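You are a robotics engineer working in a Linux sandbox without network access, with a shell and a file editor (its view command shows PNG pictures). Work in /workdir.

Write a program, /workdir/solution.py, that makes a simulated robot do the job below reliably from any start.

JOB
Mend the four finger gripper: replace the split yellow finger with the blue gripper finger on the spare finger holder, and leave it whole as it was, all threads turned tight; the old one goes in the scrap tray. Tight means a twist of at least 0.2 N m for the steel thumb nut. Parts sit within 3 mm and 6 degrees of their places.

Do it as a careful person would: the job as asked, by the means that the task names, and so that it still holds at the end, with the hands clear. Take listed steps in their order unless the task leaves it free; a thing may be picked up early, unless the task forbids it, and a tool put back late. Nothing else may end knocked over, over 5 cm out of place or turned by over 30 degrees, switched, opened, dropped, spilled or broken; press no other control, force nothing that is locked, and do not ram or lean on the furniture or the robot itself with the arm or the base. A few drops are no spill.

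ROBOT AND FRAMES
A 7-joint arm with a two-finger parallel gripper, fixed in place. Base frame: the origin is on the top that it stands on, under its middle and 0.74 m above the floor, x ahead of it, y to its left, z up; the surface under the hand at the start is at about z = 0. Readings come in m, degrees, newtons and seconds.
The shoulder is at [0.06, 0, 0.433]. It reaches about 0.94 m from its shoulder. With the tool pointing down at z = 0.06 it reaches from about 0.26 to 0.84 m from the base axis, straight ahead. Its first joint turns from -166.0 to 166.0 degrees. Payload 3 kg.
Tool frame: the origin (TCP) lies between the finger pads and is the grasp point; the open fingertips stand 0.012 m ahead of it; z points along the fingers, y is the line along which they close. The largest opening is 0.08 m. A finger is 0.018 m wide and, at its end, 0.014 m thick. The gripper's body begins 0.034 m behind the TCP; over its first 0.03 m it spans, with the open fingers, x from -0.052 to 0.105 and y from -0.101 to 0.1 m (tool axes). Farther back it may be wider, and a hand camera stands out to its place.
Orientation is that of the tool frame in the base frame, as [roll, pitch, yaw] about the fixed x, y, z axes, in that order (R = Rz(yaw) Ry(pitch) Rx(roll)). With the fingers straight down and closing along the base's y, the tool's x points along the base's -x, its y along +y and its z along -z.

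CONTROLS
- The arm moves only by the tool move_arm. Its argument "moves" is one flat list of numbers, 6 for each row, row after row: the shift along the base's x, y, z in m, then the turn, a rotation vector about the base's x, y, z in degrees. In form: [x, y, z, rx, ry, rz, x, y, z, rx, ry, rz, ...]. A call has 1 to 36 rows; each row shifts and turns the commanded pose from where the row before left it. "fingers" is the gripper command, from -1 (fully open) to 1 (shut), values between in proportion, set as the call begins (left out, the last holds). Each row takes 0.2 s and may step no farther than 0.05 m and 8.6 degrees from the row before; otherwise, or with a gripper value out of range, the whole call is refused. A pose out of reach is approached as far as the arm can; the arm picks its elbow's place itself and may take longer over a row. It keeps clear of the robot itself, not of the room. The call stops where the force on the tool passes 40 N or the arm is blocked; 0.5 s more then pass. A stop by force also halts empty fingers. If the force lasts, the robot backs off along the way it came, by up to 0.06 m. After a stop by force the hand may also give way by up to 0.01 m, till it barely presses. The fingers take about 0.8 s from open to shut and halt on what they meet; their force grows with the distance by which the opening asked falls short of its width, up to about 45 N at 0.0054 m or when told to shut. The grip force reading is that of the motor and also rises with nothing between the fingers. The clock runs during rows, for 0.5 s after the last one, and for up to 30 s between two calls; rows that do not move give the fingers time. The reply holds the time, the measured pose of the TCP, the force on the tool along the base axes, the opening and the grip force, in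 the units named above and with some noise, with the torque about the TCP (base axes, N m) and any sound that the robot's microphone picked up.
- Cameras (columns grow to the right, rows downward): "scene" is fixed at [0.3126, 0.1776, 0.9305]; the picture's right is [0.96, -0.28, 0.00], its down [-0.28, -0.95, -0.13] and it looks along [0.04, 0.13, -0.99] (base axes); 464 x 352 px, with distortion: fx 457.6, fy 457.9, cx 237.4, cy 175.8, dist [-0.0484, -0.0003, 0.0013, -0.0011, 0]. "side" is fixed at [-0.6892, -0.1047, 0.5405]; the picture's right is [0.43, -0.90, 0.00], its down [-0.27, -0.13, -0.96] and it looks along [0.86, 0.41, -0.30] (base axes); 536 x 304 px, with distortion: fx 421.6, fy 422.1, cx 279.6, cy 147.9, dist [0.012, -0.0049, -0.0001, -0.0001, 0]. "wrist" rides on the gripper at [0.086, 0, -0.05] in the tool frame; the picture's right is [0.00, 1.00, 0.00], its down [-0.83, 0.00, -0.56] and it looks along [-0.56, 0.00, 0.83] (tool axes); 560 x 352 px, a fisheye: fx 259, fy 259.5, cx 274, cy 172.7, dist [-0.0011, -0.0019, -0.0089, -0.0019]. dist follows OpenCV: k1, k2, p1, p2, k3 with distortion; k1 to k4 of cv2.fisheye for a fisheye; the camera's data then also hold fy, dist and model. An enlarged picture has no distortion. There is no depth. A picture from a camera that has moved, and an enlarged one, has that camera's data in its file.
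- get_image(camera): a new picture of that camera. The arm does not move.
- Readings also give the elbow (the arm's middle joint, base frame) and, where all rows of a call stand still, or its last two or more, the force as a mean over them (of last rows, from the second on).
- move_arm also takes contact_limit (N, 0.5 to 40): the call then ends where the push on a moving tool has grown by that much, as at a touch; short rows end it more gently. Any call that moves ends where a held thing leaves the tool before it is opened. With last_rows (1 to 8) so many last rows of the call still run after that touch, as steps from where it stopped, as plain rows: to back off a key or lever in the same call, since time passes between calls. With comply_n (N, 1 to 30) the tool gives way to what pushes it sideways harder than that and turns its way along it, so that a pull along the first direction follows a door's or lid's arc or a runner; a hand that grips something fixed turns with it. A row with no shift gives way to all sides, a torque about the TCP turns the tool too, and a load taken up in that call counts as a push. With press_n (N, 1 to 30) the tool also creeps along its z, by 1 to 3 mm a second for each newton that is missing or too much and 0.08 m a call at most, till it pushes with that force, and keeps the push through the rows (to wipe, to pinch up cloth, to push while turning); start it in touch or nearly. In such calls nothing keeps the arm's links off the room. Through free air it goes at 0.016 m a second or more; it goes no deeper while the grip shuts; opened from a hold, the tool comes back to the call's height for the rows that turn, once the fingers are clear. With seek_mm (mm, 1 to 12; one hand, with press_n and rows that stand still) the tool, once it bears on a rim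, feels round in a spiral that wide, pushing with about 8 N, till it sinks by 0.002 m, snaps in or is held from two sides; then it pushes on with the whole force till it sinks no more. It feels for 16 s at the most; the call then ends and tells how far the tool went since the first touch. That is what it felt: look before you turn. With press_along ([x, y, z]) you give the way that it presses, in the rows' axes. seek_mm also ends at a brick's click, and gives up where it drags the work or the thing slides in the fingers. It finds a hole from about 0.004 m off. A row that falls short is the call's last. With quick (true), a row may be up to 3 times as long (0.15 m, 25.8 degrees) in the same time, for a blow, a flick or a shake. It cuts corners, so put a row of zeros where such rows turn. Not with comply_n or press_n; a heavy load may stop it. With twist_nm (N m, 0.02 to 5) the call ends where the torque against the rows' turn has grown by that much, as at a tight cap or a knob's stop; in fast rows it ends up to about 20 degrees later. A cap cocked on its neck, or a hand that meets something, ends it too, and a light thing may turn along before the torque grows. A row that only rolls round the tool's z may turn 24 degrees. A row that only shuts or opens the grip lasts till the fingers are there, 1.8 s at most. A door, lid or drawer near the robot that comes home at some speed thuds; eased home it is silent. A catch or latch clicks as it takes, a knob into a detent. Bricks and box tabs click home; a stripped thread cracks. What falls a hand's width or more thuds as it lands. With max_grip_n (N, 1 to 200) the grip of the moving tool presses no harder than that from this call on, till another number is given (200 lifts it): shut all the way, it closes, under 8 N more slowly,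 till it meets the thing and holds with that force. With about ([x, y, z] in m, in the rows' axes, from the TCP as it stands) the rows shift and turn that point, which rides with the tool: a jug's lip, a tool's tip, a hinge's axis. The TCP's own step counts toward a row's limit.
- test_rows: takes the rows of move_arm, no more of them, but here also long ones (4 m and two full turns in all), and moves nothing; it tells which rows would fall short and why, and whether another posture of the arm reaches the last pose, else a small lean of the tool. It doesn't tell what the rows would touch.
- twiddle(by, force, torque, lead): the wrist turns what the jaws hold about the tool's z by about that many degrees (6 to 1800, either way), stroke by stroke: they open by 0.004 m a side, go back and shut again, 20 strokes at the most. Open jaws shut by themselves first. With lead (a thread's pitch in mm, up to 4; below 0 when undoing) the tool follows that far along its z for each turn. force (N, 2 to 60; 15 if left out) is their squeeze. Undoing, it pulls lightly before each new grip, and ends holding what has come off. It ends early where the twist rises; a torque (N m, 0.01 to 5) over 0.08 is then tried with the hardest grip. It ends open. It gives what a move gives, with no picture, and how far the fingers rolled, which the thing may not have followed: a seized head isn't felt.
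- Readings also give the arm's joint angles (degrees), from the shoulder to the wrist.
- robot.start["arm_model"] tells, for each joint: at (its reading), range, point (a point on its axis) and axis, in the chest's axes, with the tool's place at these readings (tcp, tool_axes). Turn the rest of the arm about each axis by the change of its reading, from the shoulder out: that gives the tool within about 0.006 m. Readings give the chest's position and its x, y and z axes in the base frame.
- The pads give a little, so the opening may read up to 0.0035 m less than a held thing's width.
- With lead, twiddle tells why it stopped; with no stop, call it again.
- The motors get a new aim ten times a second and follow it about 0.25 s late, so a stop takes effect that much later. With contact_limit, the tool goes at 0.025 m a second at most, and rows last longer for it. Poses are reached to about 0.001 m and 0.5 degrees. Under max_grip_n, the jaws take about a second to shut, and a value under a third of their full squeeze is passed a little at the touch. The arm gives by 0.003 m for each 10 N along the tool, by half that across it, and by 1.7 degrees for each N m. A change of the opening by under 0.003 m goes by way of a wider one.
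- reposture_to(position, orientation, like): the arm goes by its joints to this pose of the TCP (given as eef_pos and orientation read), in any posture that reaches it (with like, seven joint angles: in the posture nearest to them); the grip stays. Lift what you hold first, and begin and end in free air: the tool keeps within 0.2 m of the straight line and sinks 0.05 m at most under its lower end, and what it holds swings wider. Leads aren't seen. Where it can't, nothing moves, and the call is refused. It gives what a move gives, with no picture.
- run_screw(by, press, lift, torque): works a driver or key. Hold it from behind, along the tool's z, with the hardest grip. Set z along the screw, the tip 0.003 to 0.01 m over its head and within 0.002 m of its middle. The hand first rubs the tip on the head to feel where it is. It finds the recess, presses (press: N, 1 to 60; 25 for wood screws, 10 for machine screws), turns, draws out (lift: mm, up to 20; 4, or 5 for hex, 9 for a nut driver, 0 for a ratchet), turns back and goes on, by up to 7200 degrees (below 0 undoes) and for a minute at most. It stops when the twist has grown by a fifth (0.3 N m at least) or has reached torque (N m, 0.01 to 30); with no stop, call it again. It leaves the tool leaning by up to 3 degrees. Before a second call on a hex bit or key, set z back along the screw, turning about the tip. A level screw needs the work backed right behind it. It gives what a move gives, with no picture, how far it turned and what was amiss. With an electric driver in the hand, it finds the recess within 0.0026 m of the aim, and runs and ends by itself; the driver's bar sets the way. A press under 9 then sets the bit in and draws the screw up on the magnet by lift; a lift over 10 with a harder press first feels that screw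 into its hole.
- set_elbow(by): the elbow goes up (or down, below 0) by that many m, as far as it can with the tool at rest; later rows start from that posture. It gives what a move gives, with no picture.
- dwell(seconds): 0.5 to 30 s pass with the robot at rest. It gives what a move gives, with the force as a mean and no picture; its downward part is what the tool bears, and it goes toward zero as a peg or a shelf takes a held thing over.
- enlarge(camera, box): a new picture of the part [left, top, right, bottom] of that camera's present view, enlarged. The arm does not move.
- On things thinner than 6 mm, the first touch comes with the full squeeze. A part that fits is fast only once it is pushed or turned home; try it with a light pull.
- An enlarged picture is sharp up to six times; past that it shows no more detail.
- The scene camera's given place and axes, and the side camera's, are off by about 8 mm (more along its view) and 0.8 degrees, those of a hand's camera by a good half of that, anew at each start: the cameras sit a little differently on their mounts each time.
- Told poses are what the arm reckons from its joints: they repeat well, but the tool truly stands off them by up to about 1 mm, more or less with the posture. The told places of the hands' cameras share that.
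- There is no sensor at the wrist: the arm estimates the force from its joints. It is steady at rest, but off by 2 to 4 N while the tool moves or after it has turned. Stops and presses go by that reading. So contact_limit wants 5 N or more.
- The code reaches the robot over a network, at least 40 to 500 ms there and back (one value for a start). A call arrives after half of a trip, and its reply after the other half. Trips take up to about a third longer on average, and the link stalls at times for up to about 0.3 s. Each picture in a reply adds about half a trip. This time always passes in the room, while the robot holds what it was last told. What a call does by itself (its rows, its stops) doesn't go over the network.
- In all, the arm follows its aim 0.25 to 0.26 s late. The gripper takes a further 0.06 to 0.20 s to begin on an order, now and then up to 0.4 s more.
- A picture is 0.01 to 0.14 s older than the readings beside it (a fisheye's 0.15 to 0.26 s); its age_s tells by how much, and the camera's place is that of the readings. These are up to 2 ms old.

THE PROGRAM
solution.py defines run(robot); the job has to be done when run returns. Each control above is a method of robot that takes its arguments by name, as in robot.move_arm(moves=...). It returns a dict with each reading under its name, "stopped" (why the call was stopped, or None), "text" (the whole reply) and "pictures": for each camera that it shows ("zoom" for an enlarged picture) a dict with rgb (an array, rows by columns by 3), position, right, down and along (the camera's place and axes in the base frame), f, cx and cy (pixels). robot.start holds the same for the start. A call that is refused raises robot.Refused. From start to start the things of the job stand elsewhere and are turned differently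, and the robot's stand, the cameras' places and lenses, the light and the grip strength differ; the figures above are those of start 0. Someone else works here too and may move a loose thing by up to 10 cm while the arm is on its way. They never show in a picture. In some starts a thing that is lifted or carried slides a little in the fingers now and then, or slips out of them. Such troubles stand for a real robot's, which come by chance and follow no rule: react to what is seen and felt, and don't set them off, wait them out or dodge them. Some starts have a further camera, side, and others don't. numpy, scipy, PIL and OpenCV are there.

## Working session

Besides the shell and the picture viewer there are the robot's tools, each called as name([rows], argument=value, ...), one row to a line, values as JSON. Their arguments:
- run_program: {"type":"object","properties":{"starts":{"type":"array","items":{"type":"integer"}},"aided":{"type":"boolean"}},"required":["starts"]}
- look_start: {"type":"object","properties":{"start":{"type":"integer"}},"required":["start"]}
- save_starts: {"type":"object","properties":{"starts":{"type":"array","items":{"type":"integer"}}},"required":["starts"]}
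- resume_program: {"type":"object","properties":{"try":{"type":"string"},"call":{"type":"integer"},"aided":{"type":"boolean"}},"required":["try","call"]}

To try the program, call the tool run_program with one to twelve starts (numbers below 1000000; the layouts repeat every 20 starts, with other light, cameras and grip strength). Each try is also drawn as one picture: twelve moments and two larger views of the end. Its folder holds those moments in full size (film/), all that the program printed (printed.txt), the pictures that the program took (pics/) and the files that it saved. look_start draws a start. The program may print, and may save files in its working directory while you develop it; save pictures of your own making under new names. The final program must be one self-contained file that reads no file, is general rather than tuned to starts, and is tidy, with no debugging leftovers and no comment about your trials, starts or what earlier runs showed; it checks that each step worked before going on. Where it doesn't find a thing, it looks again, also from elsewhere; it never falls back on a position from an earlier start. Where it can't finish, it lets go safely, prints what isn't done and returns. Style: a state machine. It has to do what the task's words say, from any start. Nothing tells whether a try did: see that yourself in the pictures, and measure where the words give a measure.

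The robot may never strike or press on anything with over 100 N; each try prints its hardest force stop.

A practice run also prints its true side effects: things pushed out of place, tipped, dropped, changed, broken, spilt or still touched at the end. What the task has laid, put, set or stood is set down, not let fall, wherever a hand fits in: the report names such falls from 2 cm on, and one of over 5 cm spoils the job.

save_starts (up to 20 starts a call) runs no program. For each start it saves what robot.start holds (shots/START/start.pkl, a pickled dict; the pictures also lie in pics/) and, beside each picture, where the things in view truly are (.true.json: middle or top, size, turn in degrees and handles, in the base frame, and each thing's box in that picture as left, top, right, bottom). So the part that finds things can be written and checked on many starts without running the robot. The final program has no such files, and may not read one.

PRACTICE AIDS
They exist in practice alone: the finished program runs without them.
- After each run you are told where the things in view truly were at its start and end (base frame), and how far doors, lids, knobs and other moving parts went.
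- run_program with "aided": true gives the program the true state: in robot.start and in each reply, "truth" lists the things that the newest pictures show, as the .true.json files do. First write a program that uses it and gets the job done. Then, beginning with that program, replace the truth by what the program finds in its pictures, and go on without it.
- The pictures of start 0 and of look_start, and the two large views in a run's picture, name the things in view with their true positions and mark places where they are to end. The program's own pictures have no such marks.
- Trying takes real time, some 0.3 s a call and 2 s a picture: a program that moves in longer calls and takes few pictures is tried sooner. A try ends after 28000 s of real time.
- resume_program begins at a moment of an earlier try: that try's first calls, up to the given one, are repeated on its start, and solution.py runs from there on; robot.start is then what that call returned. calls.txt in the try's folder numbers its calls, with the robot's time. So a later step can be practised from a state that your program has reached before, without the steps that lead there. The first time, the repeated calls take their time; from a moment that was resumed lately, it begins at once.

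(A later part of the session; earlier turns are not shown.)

run_program(starts=[420,421,423,425,426,428,431,433,434,436,437,439], aided=true)

```text
start 420: the program ran to its end; ended at 616 s after 406 calls; force stops 0; side effects: none; picture: runs/050_start420/film.png
truly, at the start (base frame, m): blue gripper finger middle [0.262, 0.318, 0.115], turned 135.0 degrees; blue gripper finger middle [0.244, 0.136, 0.049], turned -9.0 degrees; blue gripper finger middle [0.297, 0.283, 0.115], turned -45.0 degrees; blue gripper finger middle [0.269, 0.255, 0.115], turned -45.0 degrees; retainer plate middle [0.265, 0.286, 0.076], turned -135.0 degrees; red spacer middle [0.217, 0.238, 0.085], turned -135.0 degrees; steel thumb nut middle [0.313, 0.334, 0.097], turned -135.0 degrees; steel thumb nut middle [0.217, 0.238, 0.097], turned -135.0 degrees; split yellow finger middle [0.233, 0.29, 0.115], turned 135.0 degrees; mend scrap top [0.393, 0.389, 0.004], turned 142.0 degrees; scrap tray middle [0.393, 0.389, 0.015], turned 142.0 degrees; gripper leaflet middle [0.464, 0.142, 0.133], turned -138.0 degrees; spare finger holder middle [0.025, 0.187, 0.007], turned -135.0 degrees
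truly, at the end (base frame, m): blue gripper finger middle [0.262, 0.318, 0.115], turned 135.0 degrees; blue gripper finger middle [0.235, 0.209, 0.015], turned -105.0 degrees; blue gripper finger middle [0.297, 0.283, 0.115], turned -45.0 degrees; blue gripper finger middle [0.269, 0.255, 0.115], turned -45.0 degrees; retainer plate middle [0.265, 0.286, 0.076], turned -135.0 degrees; red spacer middle [0.313, 0.334, 0.085], turned -135.0 degrees; red spacer middle [0.217, 0.238, 0.085], turned -135.0 degrees; steel thumb nut middle [0.313, 0.334, 0.097], turned -135.0 degrees; steel thumb nut middle [0.217, 0.238, 0.097], turned -135.0 degrees; split yellow finger middle [0.233, 0.29, 0.115], turned 135.0 degrees; mend scrap top [0.393, 0.389, 0.004], turned 142.0 degrees; gripper leaflet middle [0.464, 0.142, 0.133], turned -138.0 degrees; scrap tray middle [0.393, 0.389, 0.015], turned 142.0 degrees; spare finger holder middle [0.025, 0.187, 0.007], turned -135.0 degrees; stock carton middle [0.265, -0.138, 0.03], turned -134.0 degrees; stock carton middle [0.221, -0.182, 0.035], turned -136.0 degrees
MODE 0
carry: let go by the fixture
drag: the arm has no way to get there
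drag: the arm has no way to get there
drag: the arm has no way to get there
drag: the arm has no way to get there
drag: the arm has no way to get there
halted

start 421: the program ran to its end; ended at 1717 s after 855 calls; force stops 0; side effects: none; picture: runs/050_start421/film.png
truly, at the start (base frame, m): blue gripper finger middle [0.332, 0.247, 0.115], turned 135.0 degrees; blue gripper finger middle [0.207, 0.304, 0.049], turned 178.0 degrees; blue gripper finger middle [0.368, 0.212, 0.115], turned -45.0 degrees; blue gripper finger middle [0.339, 0.184, 0.115], turned -45.0 degrees; retainer plate middle [0.336, 0.216, 0.076], turned -135.0 degrees; red spacer middle [0.384, 0.264, 0.085], turned -135.0 degrees; red spacer middle [0.288, 0.168, 0.085], turned -135.0 degrees; steel thumb nut middle [0.384, 0.264, 0.097], turned -135.0 degrees; steel thumb nut middle [0.288, 0.168, 0.097], turned -135.0 degrees; split yellow finger middle [0.304, 0.219, 0.115], turned 135.0 degrees; mend scrap top [0.555, 0.407, 0.004], turned -135.0 degrees; gripper leaflet middle [0.481, 0.005, 0.133], turned -134.0 degrees; stock carton middle [0.336, -0.209, 0.03], turned -134.0 degrees; stock carton middle [0.292, -0.252, 0.035], turned -136.0 degrees
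truly, at the end (base frame, m): blue gripper finger middle [0.332, 0.248, 0.115], turned 135.0 degrees; blue gripper finger middle [0.207, 0.304, 0.049], turned 178.0 degrees; blue gripper finger middle [0.368, 0.212, 0.115], turned -45.0 degrees; blue gripper finger middle [0.339, 0.184, 0.115], turned -45.0 degrees; retainer plate middle [0.336, 0.216, 0.076], turned -135.0 degrees; red spacer middle [0.288, 0.167, 0.085], turned -135.0 degrees; steel thumb nut middle [0.449, 0.246, 0.013], turned -136.0 degrees; steel thumb nut middle [0.288, 0.168, 0.097], turned -135.0 degrees; split yellow finger middle [0.304, 0.219, 0.115], turned 135.0 degrees; mend scrap top [0.555, 0.407, 0.004], turned -135.0 degrees; scrap tray middle [0.555, 0.407, 0.015], turned -135.0 degrees; gripper leaflet middle [0.481, 0.005, 0.133], turned -134.0 degrees; stock carton middle [0.76, 0.216, 0.035], turned -138.0 degrees; stock carton middle [0.804, 0.26, 0.025], turned -133.0 degrees; stock carton middle [0.848, 0.303, 0.03], turned -135.0 degrees
MODE 1
carry: let go by the fixture
carry: let go by the fixture
drag: the arm has no way to get there
drag: the arm has no way to get there
drag: the arm has no way to get there
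drag: the arm has no way to get there
drag: the arm has no way to get there
carry: let go by the fixture
halted

start 423: the program ran to its end; ended at 650 s after 307 calls; force stops 0; side effects: none; picture: runs/050_start423/film.png
truly, at the start (base frame, m): blue gripper finger middle [0.332, 0.247, 0.115], turned 135.0 degrees; blue gripper finger middle [0.342, 0.106, 0.049], turned 106.0 degrees; blue gripper finger middle [0.368, 0.212, 0.115], turned -45.0 degrees; blue gripper finger middle [0.339, 0.184, 0.115], turned -45.0 degrees; retainer plate middle [0.336, 0.216, 0.076], turned -135.0 degrees; red spacer middle [0.384, 0.264, 0.085], turned -135.0 degrees; red spacer middle [0.288, 0.168, 0.085], turned -135.0 degrees; steel thumb nut middle [0.384, 0.264, 0.097], turned -135.0 degrees; steel thumb nut middle [0.288, 0.168, 0.097], turned -135.0 degrees; split yellow finger middle [0.304, 0.219, 0.115], turned 135.0 degrees; mend scrap top [0.555, 0.407, 0.004], turned -135.0 degrees; gripper leaflet middle [0.527, 0.063, 0.133], turned -134.0 degrees; scrap tray middle [0.555, 0.407, 0.015], turned -135.0 degrees
truly, at the end (base frame, m): blue gripper finger middle [0.332, 0.247, 0.115], turned 135.0 degrees; blue gripper finger middle [0.423, 0.434, 0.009], turned 56.0 degrees; blue gripper finger middle [0.368, 0.212, 0.115], turned -45.0 degrees; blue gripper finger middle [0.339, 0.184, 0.115], turned -45.0 degrees; retainer plate middle [0.336, 0.216, 0.076], turned -135.0 degrees; red spacer middle [0.384, 0.264, 0.085], turned -135.0 degrees; red spacer middle [0.288, 0.168, 0.085], turned -135.0 degrees; steel thumb nut middle [0.384, 0.264, 0.097], turned -135.0 degrees; steel thumb nut middle [0.288, 0.168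, 0.097], turned -135.0 degrees; split yellow finger middle [0.304, 0.219, 0.115], turned 135.0 degrees; mend scrap top [0.555, 0.407, 0.004], turned -135.0 degrees; scrap tray middle [0.555, 0.407, 0.015], turned -135.0 degrees; gripper leaflet middle [0.527, 0.063, 0.133], turned -134.0 degrees
MODE 0
carry: let go by the fixture
carry: let go by the fixture
lift: the spare blue finger is not between the jaws
carry: let go by the fixture
set_down: something is in the way of the spare blue finger
carry: the arm has no way to get there
carry: the arm has no way to get there
carry: the arm has no way to get there
carry: the arm has no way to get there
carry: the arm has no way to get there
carry: the arm has no way to get there
carry: the arm has no way to get there
carry: the arm has no way to get there
carry: the arm has no way to get there
carry: the arm has no way to get there
carry: the arm has no way to get there
carry: the arm has no way to get there
carry: the arm has no way to get there
carry: the arm has no way to get there
carry: the arm has no way to get there
carry: the arm has no way to get there
carry: the arm has no way to get there
carry: the arm has no way to get there
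carry: the arm has no way to get there
carry: the arm has no way to get there
carry: the arm has no way to get there
carry: the arm has no way to get there
carry: the arm has no way to get there
Not done: split yellow finger, spare blue finger, near thumb nut, far thumb nut

start 425: the program ran to its end; ended at 522 s after 255 calls; force stops 0; side effects: none; picture: runs/050_start425/film.png
truly, at the start (base frame, m): blue gripper finger middle [0.297, 0.354, 0.115], turned 135.0 degrees; blue gripper finger middle [0.197, 0.221, 0.049], turned -48.0 degrees; blue gripper finger middle [0.332, 0.318, 0.115], turned -45.0 degrees; blue gripper finger middle [0.304, 0.29, 0.115], turned -45.0 degrees; retainer plate middle [0.301, 0.322, 0.076], turned -135.0 degrees; red spacer middle [0.349, 0.37, 0.085], turned -135.0 degrees; red spacer middle [0.252, 0.274, 0.085], turned -135.0 degrees; steel thumb nut middle [0.349, 0.37, 0.097], turned -135.0 degrees; steel thumb nut middle [0.252, 0.274, 0.097], turned -135.0 degrees; split yellow finger middle [0.269, 0.325, 0.115], turned 135.0 degrees; mend scrap top [0.52, 0.513, 0.004], turned -135.0 degrees; gripper leaflet middle [0.441, 0.147, 0.133], turned -142.0 degrees
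truly, at the end (base frame, m): blue gripper finger middle [0.297, 0.354, 0.115], turned 135.0 degrees; blue gripper finger middle [0.284, 0.2, 0.01], turned 86.0 degrees; blue gripper finger middle [0.332, 0.318, 0.115], turned -45.0 degrees; blue gripper finger middle [0.304, 0.29, 0.115], turned -45.0 degrees; retainer plate middle [0.301, 0.322, 0.076], turned -135.0 degrees; red spacer middle [0.349, 0.37, 0.085], turned -135.0 degrees; red spacer middle [0.252, 0.274, 0.085], turned -135.0 degrees; steel thumb nut middle [0.349, 0.37, 0.097], turned -135.0 degrees; steel thumb nut middle [0.252, 0.274, 0.097], turned -135.0 degrees; split yellow finger middle [0.269, 0.325, 0.115], turned 135.0 degrees; mend scrap top [0.52, 0.513, 0.004], turned -135.0 degrees; gripper leaflet middle [0.441, 0.147, 0.133], turned -142.0 degrees; spare finger holder middle [0.06, 0.223, 0.007], turned -135.0 degrees; stock carton middle [0.301, -0.103, 0.03], turned -134.0 degrees; stock carton middle [0.257, -0.146, 0.035], turned -136.0 degrees; stock carton middle [0.213, -0.19, 0.025], turned -138.0 degrees
MODE 0
carry: let go by the fixture
drag: the arm has no way to get there
drag: the arm has no way to get there
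drag: the arm has no way to get there
drag: the arm has no way to get there
drag: the arm has no way to get there
halted

start 426: the program ran to its end; ended at 1193 s after 602 calls; force stops 4, the hardest at 114 N; side effects: pressed on wallx- with the arm or base; picture: runs/050_start426/film.png
truly, at the start (base frame, m): blue gripper finger middle [0.332, 0.318, 0.115], turned 135.0 degrees; blue gripper finger middle [0.143, 0.3, 0.049], turned -67.0 degrees; blue gripper finger middle [0.368, 0.283, 0.115], turned -45.0 degrees; blue gripper finger middle [0.339, 0.255, 0.115], turned -45.0 degrees; retainer plate middle [0.336, 0.286, 0.076], turned -135.0 degrees; red spacer middle [0.384, 0.334, 0.085], turned -135.0 degrees; red spacer middle [0.288, 0.238, 0.085], turned -135.0 degrees; steel thumb nut middle [0.384, 0.334, 0.097], turned -135.0 degrees; steel thumb nut middle [0.288, 0.238, 0.097], turned -135.0 degrees; split yellow finger middle [0.304, 0.29, 0.115], turned 135.0 degrees; mend scrap top [0.416, 0.395, 0.004], turned 152.0 degrees; scrap tray middle [0.416, 0.395, 0.015], turned 152.0 degrees; gripper leaflet middle [0.535, 0.143, 0.133], turned -133.0 degrees; spare finger holder middle [0.095, 0.187, 0.007], turned -135.0 degrees
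truly, at the end (base frame, m): blue gripper finger middle [0.332, 0.318, 0.115], turned 135.0 degrees; blue gripper finger middle [0.299, 0.203, 0.009], turned 4.0 degrees; blue gripper finger middle [0.368, 0.283, 0.115], turned -45.0 degrees; blue gripper finger middle [0.339, 0.255, 0.115], turned -45.0 degrees; retainer plate middle [0.336, 0.286, 0.076], turned -135.0 degrees; red spacer middle [0.384, 0.334, 0.085], turned -135.0 degrees; red spacer middle [0.288, 0.239, 0.085], turned -135.0 degrees; steel thumb nut middle [0.384, 0.334, 0.097], turned -135.0 degrees; steel thumb nut middle [0.288, 0.238, 0.097], turned -135.0 degrees; split yellow finger middle [0.304, 0.29, 0.115], turned 135.0 degrees; mend scrap top [0.416, 0.395, 0.004], turned 152.0 degrees; gripper leaflet middle [0.535, 0.143, 0.133], turned -133.0 degrees; scrap tray middle [0.416, 0.395, 0.015], turned 152.0 degrees; spare finger holder middle [0.095, 0.187, 0.007], turned -135.0 degrees; stock carton middle [0.336, -0.138, 0.03], turned -134.0 degrees; stock carton middle [0.292, -0.182, 0.035], turned -136.0 degrees
MODE 0
carry: let go by the fixture
drag: stopped in row 4: the force on the tool passed its limit at 40 N (the readings are from after the stop); the commanded pose is now the measured one
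recover: stopped in row 1: the arm was blocked (forearm on something outside); the commanded pose is now the measured one
recover: stopped in row 1: the arm was blocked (forearm on something outside); the commanded pose is now the measured one
search: stopped in row 2: the force on the tool passed its limit at 41 N (the readings are from after the stop); the commanded pose is now the measured one
search: stopped in row 2: the force on the tool passed its limit at 114 N (the readings are from after the stop); the commanded pose is now the measured one
recover: stopped in row 1: the force on the tool passed its limit at 40 N (the readings are from after the stop); the commanded pose is now the measured one
recover: stopped in row 21: the arm was blocked (forearm on something outside); the commanded pose is now the measured one
recover: stopped in row 8: the arm was blocked (forearm on something outside); the commanded pose is now the measured one
search: the arm was blocked (forearm on something outside); the commanded pose is now the measured one
halted

start 428: the program ran to its end; ended at 667 s after 246 calls; force stops 0; side effects: none; picture: runs/050_start428/film.png
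truly, at the start (base frame, m): blue gripper finger middle [0.368, 0.354, 0.115], turned 135.0 degrees; blue gripper finger middle [0.523, 0.401, 0.049], turned 12.0 degrees; blue gripper finger middle [0.403, 0.318, 0.115], turned -45.0 degrees; blue gripper finger middle [0.375, 0.29, 0.115], turned -45.0 degrees; retainer plate middle [0.371, 0.322, 0.076], turned -135.0 degrees; red spacer middle [0.419, 0.37, 0.085], turned -135.0 degrees; red spacer middle [0.323, 0.274, 0.085], turned -135.0 degrees; steel thumb nut middle [0.419, 0.37, 0.097], turned -135.0 degrees; steel thumb nut middle [0.323, 0.274, 0.097], turned -135.0 degrees; split yellow finger middle [0.339, 0.325, 0.115], turned 135.0 degrees; mend scrap top [0.59, 0.513, 0.004], turned -135.0 degrees; gripper leaflet middle [0.52, 0.141, 0.133], turned -134.0 degrees; stock carton middle [0.371, -0.103, 0.03], turned -134.0 degrees; stock carton middle [0.327, -0.146, 0.035], turned -136.0 degrees; stock carton middle [0.284, -0.19, 0.025], turned -138.0 degrees; stock carton middle [0.24, -0.234, 0.03], turned -133.0 degrees
truly, at the end (base frame, m): blue gripper finger middle [0.368, 0.354, 0.115], turned 135.0 degrees; blue gripper finger middle [0.528, 0.305, 0.01], turned 133.0 degrees; blue gripper finger middle [0.403, 0.318, 0.115], turned -45.0 degrees; blue gripper finger middle [0.375, 0.29, 0.115], turned -45.0 degrees; retainer plate middle [0.371, 0.322, 0.076], turned -135.0 degrees; red spacer middle [0.419, 0.37, 0.085], turned -135.0 degrees; red spacer middle [0.323, 0.274, 0.085], turned -135.0 degrees; steel thumb nut middle [0.419, 0.37, 0.097], turned -135.0 degrees; steel thumb nut middle [0.323, 0.274, 0.097], turned -135.0 degrees; split yellow finger middle [0.339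, 0.325, 0.115], turned 135.0 degrees; mend scrap top [0.59, 0.513, 0.004], turned -135.0 degrees; gripper leaflet middle [0.521, 0.14, 0.133], turned -134.0 degrees; scrap tray middle [0.59, 0.513, 0.015], turned -135.0 degrees; stock carton middle [0.795, 0.322, 0.035], turned -138.0 degrees; stock carton middle [0.839, 0.366, 0.025], turned -133.0 degrees; spare finger holder middle [0.131, 0.223, 0.007], turned -135.0 degrees
MODE 0
carry: let go by the fixture
carry: let go by the fixture
carry: let go by the fixture
carry: let go by the fixture
drag: the arm has no way to get there
drag: the arm has no way to get there
drag: the arm has no way to get there
drag: the arm has no way to get there
drag: the arm has no way to get there
halted

start 431: the program ran to its end; ended at 811 s after 302 calls; force stops 0; side effects: none; picture: runs/050_start431/film.png
truly, at the start (base frame, m): blue gripper finger middle [0.332, 0.247, 0.115], turned 135.0 degrees; blue gripper finger middle [0.2, 0.291, 0.049], turned -169.0 degrees; blue gripper finger middle [0.368, 0.212, 0.115], turned -45.0 degrees; blue gripper finger middle [0.339, 0.184, 0.115], turned -45.0 degrees; retainer plate middle [0.336, 0.216, 0.076], turned -135.0 degrees; red spacer middle [0.384, 0.264, 0.085], turned -135.0 degrees; red spacer middle [0.288, 0.168, 0.085], turned -135.0 degrees; steel thumb nut middle [0.384, 0.264, 0.097], turned -135.0 degrees; steel thumb nut middle [0.288, 0.168, 0.097], turned -135.0 degrees; split yellow finger middle [0.304, 0.219, 0.115], turned 135.0 degrees; mend scrap top [0.555, 0.407, 0.004], turned -135.0 degrees; gripper leaflet middle [0.491, 0.031, 0.133], turned -136.0 degrees; scrap tray middle [0.555, 0.407, 0.015], turned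 -135.0 degrees; stock carton middle [0.76, 0.216, 0.035], turned -138.0 degrees; stock carton middle [0.804, 0.26, 0.025], turned -133.0 degrees
truly, at the end (base frame, m): blue gripper finger middle [0.332, 0.247, 0.115], turned 135.0 degrees; blue gripper finger middle [0.3, 0.282, 0.009], turned -136.0 degrees; blue gripper finger middle [0.368, 0.212, 0.115], turned -45.0 degrees; blue gripper finger middle [0.339, 0.184, 0.115], turned -45.0 degrees; retainer plate middle [0.336, 0.216, 0.076], turned -135.0 degrees; red spacer middle [0.384, 0.264, 0.085], turned -135.0 degrees; red spacer middle [0.288, 0.168, 0.085], turned -135.0 degrees; steel thumb nut middle [0.384, 0.264, 0.097], turned -135.0 degrees; steel thumb nut middle [0.288, 0.168, 0.097], turned -135.0 degrees; split yellow finger middle [0.304, 0.219, 0.115], turned 135.0 degrees; mend scrap top [0.555, 0.407, 0.004], turned -135.0 degrees; spare finger holder middle [0.095, 0.117, 0.007], turned -135.0 degrees; gripper leaflet middle [0.491, 0.031, 0.133], turned -136.0 degrees; scrap tray middle [0.555, 0.407, 0.015], turned -135.0 degrees
MODE 0
carry: let go by the fixture
lift: the spare blue finger is not between the jaws
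drag: the spare blue finger is not under the jaws
halted

start 433: the program ran to its end; ended at 255 s after 155 calls; force stops 0; side effects: none; picture: runs/050_start433/film.png
truly, at the start (base frame, m): blue gripper finger middle [0.332, 0.318, 0.115], turned 135.0 degrees; blue gripper finger middle [0.18, 0.209, 0.049], turned 23.0 degrees; blue gripper finger middle [0.368, 0.283, 0.115], turned -45.0 degrees; blue gripper finger middle [0.339, 0.255, 0.115], turned -45.0 degrees; retainer plate middle [0.336, 0.286, 0.076], turned -135.0 degrees; red spacer middle [0.384, 0.334, 0.085], turned -135.0 degrees; red spacer middle [0.288, 0.238, 0.085], turned -135.0 degrees; steel thumb nut middle [0.384, 0.334, 0.097], turned -135.0 degrees; steel thumb nut middle [0.288, 0.238, 0.097], turned -135.0 degrees; split yellow finger middle [0.304, 0.29, 0.115], turned 135.0 degrees; mend scrap top [0.555, 0.477, 0.004], turned -135.0 degrees; gripper leaflet middle [0.447, 0.152, 0.133], turned -138.0 degrees; scrap tray middle [0.555, 0.477, 0.015], turned -135.0 degrees; stock carton middle [0.76, 0.286, 0.035], turned -138.0 degrees
truly, at the end (base frame, m): blue gripper finger middle [0.332, 0.318, 0.115], turned 135.0 degrees; blue gripper finger middle [0.18, 0.209, 0.049], turned 23.0 degrees; blue gripper finger middle [0.368, 0.283, 0.115], turned -45.0 degrees; blue gripper finger middle [0.339, 0.255, 0.115], turned -45.0 degrees; retainer plate middle [0.336, 0.286, 0.076], turned -135.0 degrees; red spacer middle [0.384, 0.334, 0.085], turned -135.0 degrees; red spacer middle [0.288, 0.238, 0.085], turned -135.0 degrees; steel thumb nut middle [0.384, 0.334, 0.097], turned -135.0 degrees; steel thumb nut middle [0.288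, 0.238, 0.097], turned -135.0 degrees; split yellow finger middle [0.304, 0.29, 0.115], turned 135.0 degrees; mend scrap top [0.555, 0.477, 0.004], turned -135.0 degrees; spare finger holder middle [0.095, 0.187, 0.007], turned -135.0 degrees; gripper leaflet middle [0.447, 0.152, 0.133], turned -138.0 degrees
truly, parts that move: door lever turns from 0 (shut) to 40 (open) degrees: -0 at the start, -0 to -0 on the way, -0 at the end
MODE 0
search: the arm fell short of its aim
search: the arm fell short of its aim
search: the arm fell short of its aim
search: the arm fell short of its aim
search: the arm fell short of its aim
search: the arm fell short of its aim
search: the arm fell short of its aim
search: the arm fell short of its aim
search: the arm fell short of its aim
search: the arm fell short of its aim
search: the arm fell short of its aim
search: the arm fell short of its aim
search: the arm fell short of its aim
search: the arm fell short of its aim
search: the arm fell short of its aim
search: the arm fell short of its aim
search: the arm fell short of its aim
search: the arm fell short of its aim
search: the arm fell short of its aim
search: the arm fell short of its aim
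search: the arm fell short of its aim
search: the arm fell short of its aim
search: the arm fell short of its aim
search: the arm fell short of its aim
search: the arm fell short of its aim
Not done: split yellow finger, spare blue finger, near thumb nut, far thumb nut

start 434: the program ran to its end; ended at 1768 s after 866 calls; force stops 2, the hardest at 40 N; side effects: none; picture: runs/050_start434/film.png
truly, at the start (base frame, m): blue gripper finger middle [0.332, 0.247, 0.115], turned 135.0 degrees; blue gripper finger middle [0.274, 0.358, 0.049], turned -47.0 degrees; blue gripper finger middle [0.368, 0.212, 0.115], turned -45.0 degrees; blue gripper finger middle [0.339, 0.184, 0.115], turned -45.0 degrees; retainer plate middle [0.336, 0.216, 0.076], turned -135.0 degrees; red spacer middle [0.384, 0.264, 0.085], turned -135.0 degrees; red spacer middle [0.288, 0.168, 0.085], turned -135.0 degrees; steel thumb nut middle [0.384, 0.264, 0.097], turned -135.0 degrees; steel thumb nut middle [0.288, 0.168, 0.097], turned -135.0 degrees; split yellow finger middle [0.304, 0.219, 0.115], turned 135.0 degrees; mend scrap top [0.555, 0.407, 0.004], turned -135.0 degrees; gripper leaflet middle [0.464, 0.038, 0.133], turned -136.0 degrees; stock carton middle [0.336, -0.209, 0.03], turned -134.0 degrees; stock carton middle [0.292, -0.252, 0.035], turned -136.0 degrees
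truly, at the end (base frame, m): blue gripper finger middle [0.332, 0.248, 0.115], turned 135.0 degrees; blue gripper finger middle [0.274, 0.358, 0.049], turned -47.0 degrees; blue gripper finger middle [0.368, 0.212, 0.115], turned -45.0 degrees; blue gripper finger middle [0.339, 0.184, 0.115], turned -45.0 degrees; retainer plate middle [0.336, 0.216, 0.076], turned -135.0 degrees; red spacer middle [0.383, 0.264, 0.086], turned -134.0 degrees; red spacer middle [0.288, 0.168, 0.085], turned -135.0 degrees; steel thumb nut middle [0.442, 0.164, 0.014], turned 172.0 degrees; steel thumb nut middle [0.288, 0.168, 0.097], turned -135.0 degrees; split yellow finger middle [0.304, 0.219, 0.115], turned 135.0 degrees; mend scrap top [0.555, 0.407, 0.004], turned -135.0 degrees; scrap tray middle [0.555, 0.407, 0.015], turned -135.0 degrees; gripper leaflet middle [0.464, 0.038, 0.133], turned -136.0 degrees; stock carton middle [0.76, 0.216, 0.035], turned -138.0 degrees; spare finger holder middle [0.095, 0.117, 0.007], turned -135.0 degrees; stock carton middle [0.804, 0.26, 0.025], turned -133.0 degrees
MODE 1
carry: let go by the fixture
drag: the far thumb nut is not under the jaws
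search: stopped in row 2: the force on the tool passed its limit at 40 N (the readings are from after the stop); the commanded pose is now the measured one
search: stopped in row 2: the force on the tool passed its limit at 40 N (the readings are from after the stop); the commanded pose is now the measured one
search: the arm fell short of its aim
search: the arm fell short of its aim
The far thumb nut is nowhere to be found.
halted

start 436: the program ran to its end; ended at 1232 s after 379 calls; force stops 0; side effects: none; picture: runs/050_start436/film.png
truly, at the start (base frame, m): blue gripper finger middle [0.332, 0.389, 0.115], turned 135.0 degrees; blue gripper finger middle [0.378, 0.283, 0.049], turned -26.0 degrees; blue gripper finger middle [0.368, 0.354, 0.115], turned -45.0 degrees; blue gripper finger middle [0.339, 0.325, 0.115], turned -45.0 degrees; retainer plate middle [0.336, 0.357, 0.076], turned -135.0 degrees; red spacer middle [0.384, 0.405, 0.085], turned -135.0 degrees; red spacer middle [0.288, 0.309, 0.085], turned -135.0 degrees; steel thumb nut middle [0.384, 0.405, 0.097], turned -135.0 degrees; steel thumb nut middle [0.288, 0.309, 0.097], turned -135.0 degrees; split yellow finger middle [0.304, 0.361, 0.115], turned 135.0 degrees; mend scrap top [0.555, 0.548, 0.004], turned -135.0 degrees; spare finger holder middle [0.095, 0.258, 0.007], turned -135.0 degrees; gripper leaflet middle [0.488, 0.198, 0.133], turned -134.0 degrees
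truly, at the end (base frame, m): blue gripper finger middle [0.332, 0.389, 0.115], turned 135.0 degrees; blue gripper finger middle [0.376, 0.282, 0.049], turned -18.0 degrees; blue gripper finger middle [0.368, 0.354, 0.115], turned -45.0 degrees; blue gripper finger middle [0.339, 0.325, 0.115], turned -45.0 degrees; retainer plate middle [0.336, 0.357, 0.076], turned -135.0 degrees; red spacer middle [0.285, 0.402, 0.005], turned -136.0 degrees; red spacer middle [0.288, 0.309, 0.085], turned -135.0 degrees; steel thumb nut middle [0.42, 0.294, 0.008], turned -170.0 degrees; steel thumb nut middle [0.288, 0.309, 0.097], turned -135.0 degrees; split yellow finger middle [0.304, 0.361, 0.115], turned 135.0 degrees; mend scrap top [0.555, 0.548, 0.004], turned -135.0 degrees; gripper leaflet middle [0.488, 0.198, 0.133], turned -134.0 degrees
MODE 1
carry: let go by the fixture
drag: the arm has no way to get there
drag: the arm has no way to get there
drag: the arm has no way to get there
drag: the arm has no way to get there
drag: the arm has no way to get there
carry: let go by the fixture
carry: let go by the fixture
carry: let go by the fixture
reach: the arm has no way to get there
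reach: the arm has no way to get there
reach: the arm has no way to get there
reach: the arm has no way to get there
reach: the arm has no way to get there
reach: the arm has no way to get there
reach: the arm has no way to get there
reach: the arm has no way to get there
reach: the arm has no way to get there
reach: the arm has no way to get there
reach: the arm has no way to get there
reach: the arm has no way to get there
reach: the arm has no way to get there
reach: the arm has no way to get there
reach: the arm has no way to get there
reach: the arm has no way to get there
reach: the arm has no way to get there
reach: the arm has no way to get there
reach: the arm has no way to get there
reach: the arm has no way to get there
halted

start 437: the program ran to its end; ended at 1435 s after 564 calls; force stops 0; side effects: none; picture: runs/050_start437/film.png
truly, at the start (base frame, m): blue gripper finger middle [0.368, 0.354, 0.115], turned 135.0 degrees; blue gripper finger middle [0.213, 0.343, 0.049], turned -17.0 degrees; blue gripper finger middle [0.403, 0.318, 0.115], turned -45.0 degrees; blue gripper finger middle [0.375, 0.29, 0.115], turned -45.0 degrees; retainer plate middle [0.371, 0.322, 0.076], turned -135.0 degrees; red spacer middle [0.419, 0.37, 0.085], turned -135.0 degrees; red spacer middle [0.323, 0.274, 0.085], turned -135.0 degrees; steel thumb nut middle [0.419, 0.37, 0.097], turned -135.0 degrees; steel thumb nut middle [0.323, 0.274, 0.097], turned -135.0 degrees; split yellow finger middle [0.339, 0.325, 0.115], turned 135.0 degrees; mend scrap top [0.59, 0.513, 0.004], turned -135.0 degrees; gripper leaflet middle [0.548, 0.166, 0.133], turned -130.0 degrees; stock carton middle [0.371, -0.103, 0.03], turned -134.0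 degrees; stock carton middle [0.327, -0.146, 0.035], turned -136.0 degrees
truly, at the end (base frame, m): blue gripper finger middle [0.367, 0.354, 0.115], turned 135.0 degrees; blue gripper finger middle [0.212, 0.343, 0.049], turned -15.0 degrees; blue gripper finger middle [0.403, 0.318, 0.115], turned -45.0 degrees; blue gripper finger middle [0.375, 0.29, 0.115], turned -45.0 degrees; retainer plate middle [0.371, 0.322, 0.076], turned -135.0 degrees; red spacer middle [0.488, 0.434, 0.005], turned -138.0 degrees; red spacer middle [0.323, 0.274, 0.085], turned -135.0 degrees; steel thumb nut middle [0.408, 0.251, 0.008], turned -100.0 degrees; steel thumb nut middle [0.323, 0.274, 0.097], turned -135.0 degrees; split yellow finger middle [0.339, 0.325, 0.115], turned 135.0 degrees; mend scrap top [0.591, 0.513, 0.004], turned -135.0 degrees; scrap tray middle [0.591, 0.513, 0.015], turned -135.0 degrees; gripper leaflet middle [0.548, 0.166, 0.133], turned -130.0 degrees; stock carton middle [0.795, 0.322, 0.035], turned -138.0 degrees; stock carton middle [0.839, 0.366, 0.025], turned -133.0 degrees; stock carton middle [0.883, 0.409, 0.03], turned -135.0 degrees
MODE 1
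carry: let go by the fixture
carry: let go by the fixture
carry: let go by the fixture
drag: the arm has no way to get there
drag: the arm has no way to get there
drag: the arm has no way to get there
drag: the arm has no way to get there
drag: the arm has no way to get there
carry: let go by the fixture
carry: let go by the fixture
halted

start 439: the program ran to its end; ended at 460 s after 220 calls; force stops 0; side effects: mend finger1 on the floor; pressed on wallx- with the arm or base; picture: runs/050_start439/film.png
truly, at the start (base frame, m): blue gripper finger middle [0.368, 0.354, 0.115], turned 135.0 degrees; blue gripper finger middle [0.306, 0.153, 0.049], turned -153.0 degrees; blue gripper finger middle [0.403, 0.318, 0.115], turned -45.0 degrees; blue gripper finger middle [0.375, 0.29, 0.115], turned -45.0 degrees; retainer plate middle [0.371, 0.322, 0.076], turned -135.0 degrees; red spacer middle [0.323, 0.274, 0.085], turned -135.0 degrees; steel thumb nut middle [0.419, 0.37, 0.097], turned -135.0 degrees; steel thumb nut middle [0.323, 0.274, 0.097], turned -135.0 degrees; split yellow finger middle [0.339, 0.325, 0.115], turned 135.0 degrees; mend scrap top [0.489, 0.436, 0.004], turned -39.0 degrees; stock carton middle [0.371, -0.103, 0.03], turned -134.0 degrees; gripper leaflet middle [0.526, 0.158, 0.133], turned -130.0 degrees; stock carton middle [0.327, -0.146, 0.035], turned -136.0 degrees; stock carton middle [0.284, -0.19, 0.025], turned -138.0 degrees; stock carton middle [0.24, -0.234, 0.03], turned -133.0 degrees
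truly, at the end (base frame, m): blue gripper finger middle [0.368, 0.354, 0.115], turned 135.0 degrees; blue gripper finger middle [0.32, 0.394, -0.729], turned -66.0 degrees; blue gripper finger middle [0.403, 0.318, 0.115], turned -45.0 degrees; blue gripper finger middle [0.375, 0.29, 0.115], turned -45.0 degrees; retainer plate middle [0.371, 0.322, 0.076], turned -135.0 degrees; red spacer middle [0.323, 0.274, 0.085], turned -135.0 degrees; steel thumb nut middle [0.419, 0.37, 0.097], turned -135.0 degrees; steel thumb nut middle [0.323, 0.274, 0.097], turned -135.0 degrees; split yellow finger middle [0.339, 0.325, 0.115], turned 135.0 degrees; mend scrap top [0.489, 0.436, 0.004], turned -39.0 degrees; scrap tray middle [0.489, 0.436, 0.015], turned -39.0 degrees; gripper leaflet middle [0.526, 0.158, 0.133], turned -130.0 degrees
MODE 0
search: stopped in row 1: the arm was blocked (forearm on something outside); the commanded pose is now the measured one
search: stopped in row 5: the arm was blocked (forearm on something outside); the commanded pose is now the measured one
search: stopped in row 2: the arm was blocked; the commanded pose is now the measured one
carry: let go by the fixture
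carry: the part slipped out of the jaws
The spare blue finger is nowhere to be found.
Not done: split yellow finger, spare blue finger, near thumb nut, far thumb nut
```

```bash
cd /workdir; echo 433; sed -n 1,60p runs/050_start433/log.txt | cut -c1-200; sed -n 28,70p runs/050_start433/moves.txt | cut -c1-230
```

```text
433
MODE 0
[0 t0 cpu0] survey  
   fit reconcile [18] q 0.87 [ 2.5  3.3 -4.2] [ 0.   0.  -0.9]
   fit reconcile [18] q 0.87 [ 2.6  3.4 15.7] [ 0.   0.  -0.9]
   fit reconcile [21] q 0.86 [ 4.8  5.9 -5.4] [ 0.  0. -1.]
   fit reconcile [21] q 0.86 [-3.8 -1.1 11.1] [ 0.  0. -1.]
   fit reconcile [24] q 0.90 [ 3.   4.6 -5.3] [ 0.   0.  -0.9]
   fit reconcile [24] q 0.90 [-0.7  1.4 14. ] [ 0.   0.  -0.9]
   fit reconcile [27] q 0.91 [ 3.9 10.  -5.2] [ 0.   0.  -0.7]
   fit reconcile [27] q 0.91 [11.8  4.3 12.2] [ 0.   0.  -0.7]
   fit reconcile [18, 21, 24, 27] q 0.88 [0.1 0.  0.6] [ 0.   0.  -0.7]
   fit reconcile [18, 21, 24, 27] q 0.88 [0.  0.  0.1] [ 0.   0.  -0.1]
   fit <genexpr> [18] q 0.88 [ 0.1 -0.1  0. ] [0. 0. 0.]
   fit <genexpr> [21] q 0.86 [-0.  0.  0.] [0. 0. 0.]
   fit <genexpr> [24] q 0.89 [-0.1  0.   0. ] [0. 0. 0.]
   fit <genexpr> [27] q 0.90 [-0. -0.  0.] [0. 0. 0.]
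[27 t52 cpu6] search  
   fit best_of [30, 33] q 0.95 [1.2 0.  0.7] [-0.1 -1.  -0.6]
   fit best_of [30, 33] q 0.89 [-2.5 -2.1  0.8] [  0.5  -0.3 -15.6]
   fit best_of [30, 33] q 0.90 [2.3 1.3 0.7] [ 0.1 -0.7 14.4]
   fit best_of [30, 33] q 0.18 [ 0.2 -0.  -0.1] [ 0.7 -0.3  4.7]
   fit best_of [30, 33] q 0.14 [ 3.3  2.2 -0.3] [ 0.4 -1.3  1.6]
   fit best_of [30, 33] q 0.09 [ 3.4  2.5 -0.3] [ 0.6 -0.9  3.9]
   fit best_of [30, 33] q 0.18 [ 1.4 -2.7 -0. ] [0.2 0.  7. ]
   recognise scrap tray [30, 33] [555.4 470.7  15. ] 1.90 [556.3 476.7   0.7] yaw 44.5 tilt 1.0
   TRUE [0.555, 0.477, 0.015] uv [289.3 -17.1  14.4] yaw -135.0 tilt 0 found
[33 t70 cpu7] search  
   swing [  28.   45.   24.   67.  -21.   76. -160.] True
   swing [ 48. -30.  56. 161. 154. -27.  81.] True
   swing [ 34. -14.  52. 167. 152. -10.  80.] True
search: the arm fell short of its aim
[56 t111 cpu18] recover  
[58 t113 cpu18] search  
   swing [ 50. -28.  29. 164. 152. -25.  82.] True
   swing [  19.  -42.   37.  163. -158.  -21.    9.] True
   swing [  18.  -19.   46.  166. -160.  -10.   11.] True
search: the arm fell short of its aim
[85 t148 cpu20] recover  
[87 t150 cpu20] search  
search: the arm fell short of its aim
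[88 t154 cpu23] recover  
[90 t157 cpu23] search  
search: the arm fell short of its aim
[91 t161 cpu27] recover  
[93 t163 cpu27] search  
search: the arm fell short of its aim
[94 t168 cpu31] recover  
[96 t170 cpu31] search  
search: the arm fell short of its aim
[97 t175 cpu35] recover  
[99 t177 cpu35] search  
search: the arm fell short of its aim
[100 t178 cpu35] recover  
[102 t180 cpu35] search  
search: the arm fell short of its aim
[103 t186 cpu39] recover  
[105 t188 cpu39] search  
search: the arm fell short of its aim
[106 t192 cpu43] recover  
[108 t195 cpu43] search  
39 90.0 reposture_to 0 {'position': [0.4359547188700543, 0.62894202471464, 0.41878953648509626], 'orientation': [-161.09740335261648, 17.64651323979656, -8.311460994820777]} [0.4364, 0.6285, 0.4183] [-160.9, 17.5, -8.4] F [-6.5, 1
40 91.2 reposture_to 0 {'position': [0.38359820918043097, 0.6550276973411097, 0.4471587621324453], 'orientation': [-161.1146957922385, 28.85388109614462, -23.30753304083078]} [0.3842, 0.6544, 0.4471] [-160.9, 28.6, -23.3] F [-5.9,
41 92.4 reposture_to 0 {'position': [0.3353289030842907, 0.6718996951057394, 0.4715124960640895], 'orientation': [-167.98667306242487, 39.81240326823272, -42.03537450901886]} [0.336, 0.671, 0.4713] [-167.9, 40.0, -42.0] F [-6.7, 0
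42 93.6 reposture_to 0 {'position': [0.2919957035288194, 0.680050702891484, 0.4898880868603399], 'orientation': [176.53126905514895, 47.1650049508966, -67.36093123323107]} [0.2928, 0.6792, 0.4899] [176.7, 47.0, -67.4] F [-4.9, -0.
43 94.8 reposture_to 0 {'position': [0.2540867714931253, 0.6799173417172283, 0.5009294109327902], 'orientation': [155.53806983438474, 47.20815903452094, -97.29651435681025]} [0.2547, 0.6793, 0.5013] [155.4, 47.1, -97.6] F [-4.7, 0
44 96.0 reposture_to 0 {'position': [0.2218260746537432, 0.671761001694312, 0.5039646624435834], 'orientation': [138.225464425404, 39.430445529924064, -123.6979715133637]} [0.2222, 0.6712, 0.5043] [138.0, 39.3, -124.0] F [-5.3, 0.
45 97.2 reposture_to 0 {'position': [0.19526252997817592, 0.6556407678492039, 0.4990298341008693], 'orientation': [128.46845593055667, 26.90528503801273, -143.73362135005695]} [0.1953, 0.6549, 0.4989] [128.5, 26.8, -144.1] F [-3.8
46 98.5 reposture_to 0 {'position': [0.17432268537543055, 0.6314716018219044, 0.4868365038142144], 'orientation': [124.6566193375255, 12.612395345723746, -160.14126437583235]} [0.1749, 0.631, 0.4868] [124.6, 12.9, -160.2] F [-2.8,
47 99.8 reposture_to 0 {'position': [0.15881224309688396, 0.5991442894074257, 0.4686817867042034], 'orientation': [125.07627046785129, -1.5369844243891222, -175.89822633895642]} [0.1589, 0.5984, 0.4684] [125.2, -1.5, -176.1] F [-1
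48 101.8 reposture_to 0 {'position': [0.14837044916216569, 0.5586743649647614, 0.4463003725330587], 'orientation': [128.91165756964634, -14.189722835154898, 166.88874641016594]} [0.1481, 0.5584, 0.4462] [128.8, -14.0, 167.2] F [0.
49 103.0 reposture_to 0 {'position': [0.1423992721952798, 0.5103462795735829, 0.42166463703449575], 'orientation': [135.6936136072189, -24.25410871041204, 146.94061375848267]} [0.143, 0.51, 0.4219] [135.7, -24.3, 146.8] F [2.4, -0
50 104.3 reposture_to 0 {'position': [0.14000124445050693, 0.4548253137127794, 0.39674847646942346], 'orientation': [144.55945688662936, -31.020107108294066, 124.03971273146364]} [0.1402, 0.455, 0.3966] [144.4, -31.3, 124.0] F [1.
51 105.5 reposture_to 0 {'position': [0.13996214148676409, 0.393220313492345, 0.3732816572204087], 'orientation': [153.92329897852798, -34.55537439960703, 99.14773290510752]} [0.1398, 0.393, 0.3731] [154.0, -34.6, 99.0] F [2.8, 1.
52 106.7 reposture_to 0 {'position': [0.14080610910067135, 0.3270917005744408, 0.3525307449828989], 'orientation': [162.22325230202554, -35.843667315318655, 73.62058196068082]} [0.1408, 0.3269, 0.3524] [162.1, -35.9, 73.5] F [4.4,
53 107.9 reposture_to 0 {'position': [0.14093307619628986, 0.2584081866870338, 0.3351463957401471], 'orientation': [169.00729137792086, -36.238577006965215, 48.12797615584031]} [0.1409, 0.2587, 0.3352] [168.8, -36.3, 48.2] F [4.3,
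54 109.0 reposture_to 0 {'position': [0.16485531447661098, 0.23806463379346487, 0.28113334158198217], 'orientation': [174.39781806658428, -28.05343487774494, 41.08296901397538]} [0.1649, 0.238, 0.2804] [174.6, -28.1, 41.2] F [4.8,
55 110.1 reposture_to 0 {'position': [0.17413559936875075, 0.20985506045919022, 0.23102205190677344], 'orientation': [179.99999997684858, -20.000000021050962, 33.99999999875622]} [0.1742, 0.2098, 0.231] [-179.7, -20.2, 34.2] F [5.
56 111.2 move_arm 4 {} [0.1741, 0.2096, 0.2172] [180.0, -19.7, 33.8] F [5.2, -0.4, 4.8] T [0.0, 0.71, 0.4] op 0.08 0.1 j [21.3, -13.5, 67.9, 167.9, 148.1, -7.1, 87.3]  
57 112.1 move_arm 1 {'fingers': -1.0} [0.1741, 0.2096, 0.2173] [179.9, -19.7, 33.8] F [5.2, -0.7, 4.6] T [0.02, 0.7, 0.4] op 0.08 0.0 j [21.3, -13.5, 67.8, 167.9, 148.1, -7.1, 87.3]  
58 113.4 move_arm 3 {'contact_limit': 12} [0.1739, 0.2097, 0.227] [179.9, -19.7, 33.9] F [1.6, 1.0, -1.1] T [0.06, 0.26, -0.09] op 0.08 0.1 j [32.4, -13.3, 55.7, 167.7, 148.9, -9.7, 84.9]  
59 116.3 move_arm 2 {} [0.1741, 0.2094, 0.2369] [179.9, -19.7, 33.9] F [0.9, 0.5, -0.8] T [0.1, 0.21, -0.02] op 0.08 0.0 j [41.9, -13.9, 44.6, 167.3, 150.7, -12.2, 80.9]  
60 117.5 reposture_to 0 {'position': [0.20309847245713558, 0.21417173321671723, 0.28427110482267864], 'orientation': [179.61707437033107, -26.223200438912414, 27.66791286382458]} [0.2026, 0.2142, 0.2841] [179.6, -26.1, 27.6] F [1.
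61 118.5 reposture_to 0 {'position': [0.2223254914206994, 0.21262780310070273, 0.334170724453065], 'orientation': [-177.9021542470206, -31.425221170155044, 20.01147261841467]} [0.2226, 0.213, 0.3342] [-178.1, -31.4, 20.0] F [0.3, 
62 119.8 reposture_to 0 {'position': [0.26128211824533887, 0.22209458798569426, 0.36215459995780985], 'orientation': [169.3312594399264, -37.14362702715128, 39.70387468761783]} [0.2612, 0.2221, 0.3618] [169.7, -37.0, 39.5] F [-0.3
63 121.0 reposture_to 0 {'position': [0.29284126507982733, 0.23705499964549404, 0.39373637296157066], 'orientation': [153.8322191853252, -38.32640087191588, 61.46306143403995]} [0.2927, 0.2375, 0.3934] [153.9, -38.4, 61.5] F [-0.4
64 122.2 reposture_to 0 {'position': [0.31598423715783375, 0.2573979619304234, 0.42733984604222236], 'orientation': [138.76745119845742, -34.434889205408744, 82.28743410300456]} [0.3162, 0.2578, 0.4271] [138.9, -34.3, 82.3] F [-1.
65 123.5 reposture_to 0 {'position': [0.32988069162072203, 0.28200679517698213, 0.4607923744944031], 'orientation': [126.81807864935081, -26.26652257386404, 99.80263099091826]} [0.3301, 0.2816, 0.4608] [127.0, -26.3, 99.7] F [-1.7
66 124.7 reposture_to 0 {'position': [0.33430440761352626, 0.30953119702130605, 0.49190083483064134], 'orientation': [118.52917809519056, -15.162417153864576, 113.79529261416867]} [0.3343, 0.3098, 0.4917] [118.5, -15.3, 113.8] F [
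67 126.0 reposture_to 0 {'position': [0.3296365024043109, 0.33844850021555445, 0.5186091020657272], 'orientation': [113.34999443338924, -2.245137760949051, 125.24473102862278]} [0.3294, 0.3385, 0.5184] [113.3, -2.1, 125.0] F [-2.4
68 127.2 reposture_to 0 {'position': [0.31682787007720936, 0.36713478638192937, 0.5391476251520371], 'orientation': [110.74417886410316, 11.71714634061926, 135.3444049957639]} [0.3174, 0.3669, 0.5393] [110.9, 11.6, 135.3] F [-5.0,
69 128.4 reposture_to 0 {'position': [0.29732399723234193, 0.39394333588099406, 0.5521641257305439], 'orientation': [110.6441255611379, 26.172554776472705, 145.33813860508238]} [0.2967, 0.394, 0.5517] [110.8, 26.4, 145.2] F [-4.5,
70 129.6 reposture_to 0 {'position': [0.2729579427157286, 0.4172873282898587, 0.5568257002540543], 'orientation': [113.8128096232648, 40.58724734835801, 156.89715086746946]} [0.2731, 0.4171, 0.5568] [113.9, 40.7, 156.7] F [-5.2, 0
71 130.8 reposture_to 0 {'position': [0.24581946064986643, 0.4357231837938797, 0.5528845870646978], 'orientation': [122.80451688265076, 54.09499758553572, 173.2100073915962]} [0.2455, 0.4355, 0.553] [123.1, 54.1, 173.5] F [-6.5, 0
72 132.1 reposture_to 0 {'position': [0.21810983521581268, 0.44803050829674174, 0.5407024292858921], 'orientation': [144.0089965512085, 64.48347859014851, -158.8635363959655]} [0.2182, 0.4478, 0.5403] [144.3, 64.7, -158.9] F [-6.9
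73 133.3 reposture_to 0 {'position': [0.19199286531313653, 0.4532843346754944, 0.5212308378469658], 'orientation': [-179.82428857263045, 66.64177953597067, -116.18989423039494]} [0.1916, 0.4531, 0.5211] [-179.3, 66.9, -115.8] F [-
74 134.5 reposture_to 0 {'position': [0.16945252661288018, 0.4509152983113204, 0.495949221577418], 'orientation': [-151.86383406502821, 58.73241094117397, -81.58046064781989]} [0.1692, 0.4513, 0.4955] [-151.6, 58.6, -81.1] F [-7.5
75 135.7 reposture_to 0 {'position': [0.15216714744054638, 0.4407535969430343, 0.4667639723043399], 'orientation': [-139.36004337360404, 45.96652279365168, -61.90296560914816]} [0.1518, 0.4412, 0.4667] [-139.3, 46.0, -61.9] F [-9.
76 137.0 reposture_to 0 {'position': [0.1414085238765591, 0.4230530970544483, 0.4358759426772517], 'orientation': [-134.84420710674743, 31.64936515640815, -49.22142228153965]} [0.1412, 0.423, 0.4351] [-134.9, 31.5, -49.2] F [-9.1,
77 138.2 reposture_to 0 {'position': [0.13797238476328533, 0.3984927730276123, 0.4056255216372515], 'orientation': [-134.5391920539291, 17.015328045944827, -39.12765331399529]} [0.1386, 0.3986, 0.4059] [-134.3, 17.0, -39.1] F [-10
78 139.4 reposture_to 0 {'position': [0.14214416170452937, 0.36815378572287877, 0.37832631959670165], 'orientation': [-137.22398828777207, 2.7196411598701626, -29.493352144767968]} [0.1417, 0.3679, 0.3779] [-137.2, 2.9, -29.6] F [
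79 140.7 reposture_to 0 {'position': [0.15370131858950697, 0.33347187919525406, 0.3560993923438039], 'orientation': [-142.80510752484076, -10.623824298422903, -18.903510288936516]} [0.1536, 0.3333, 0.3562] [-142.7, -10.6, -18.6] F
80 141.9 reposture_to 0 {'position': [0.1719507628967415, 0.2961663243048259, 0.34071998648408763], 'orientation': [-151.7854606913483, -22.17931964757803, -6.087640687430226]} [0.1726, 0.2963, 0.3405] [-151.7, -22.0, -6.1] F [-11
81 143.1 reposture_to 0 {'position': [0.1957973101941773, 0.25814826705903504, 0.3334879698824046], 'orientation': [-164.76646033154185, -30.704352799327214, 9.99286175549661]} [0.1954, 0.2586, 0.3331] [-164.7, -30.7, 9.9] F [-10.
```

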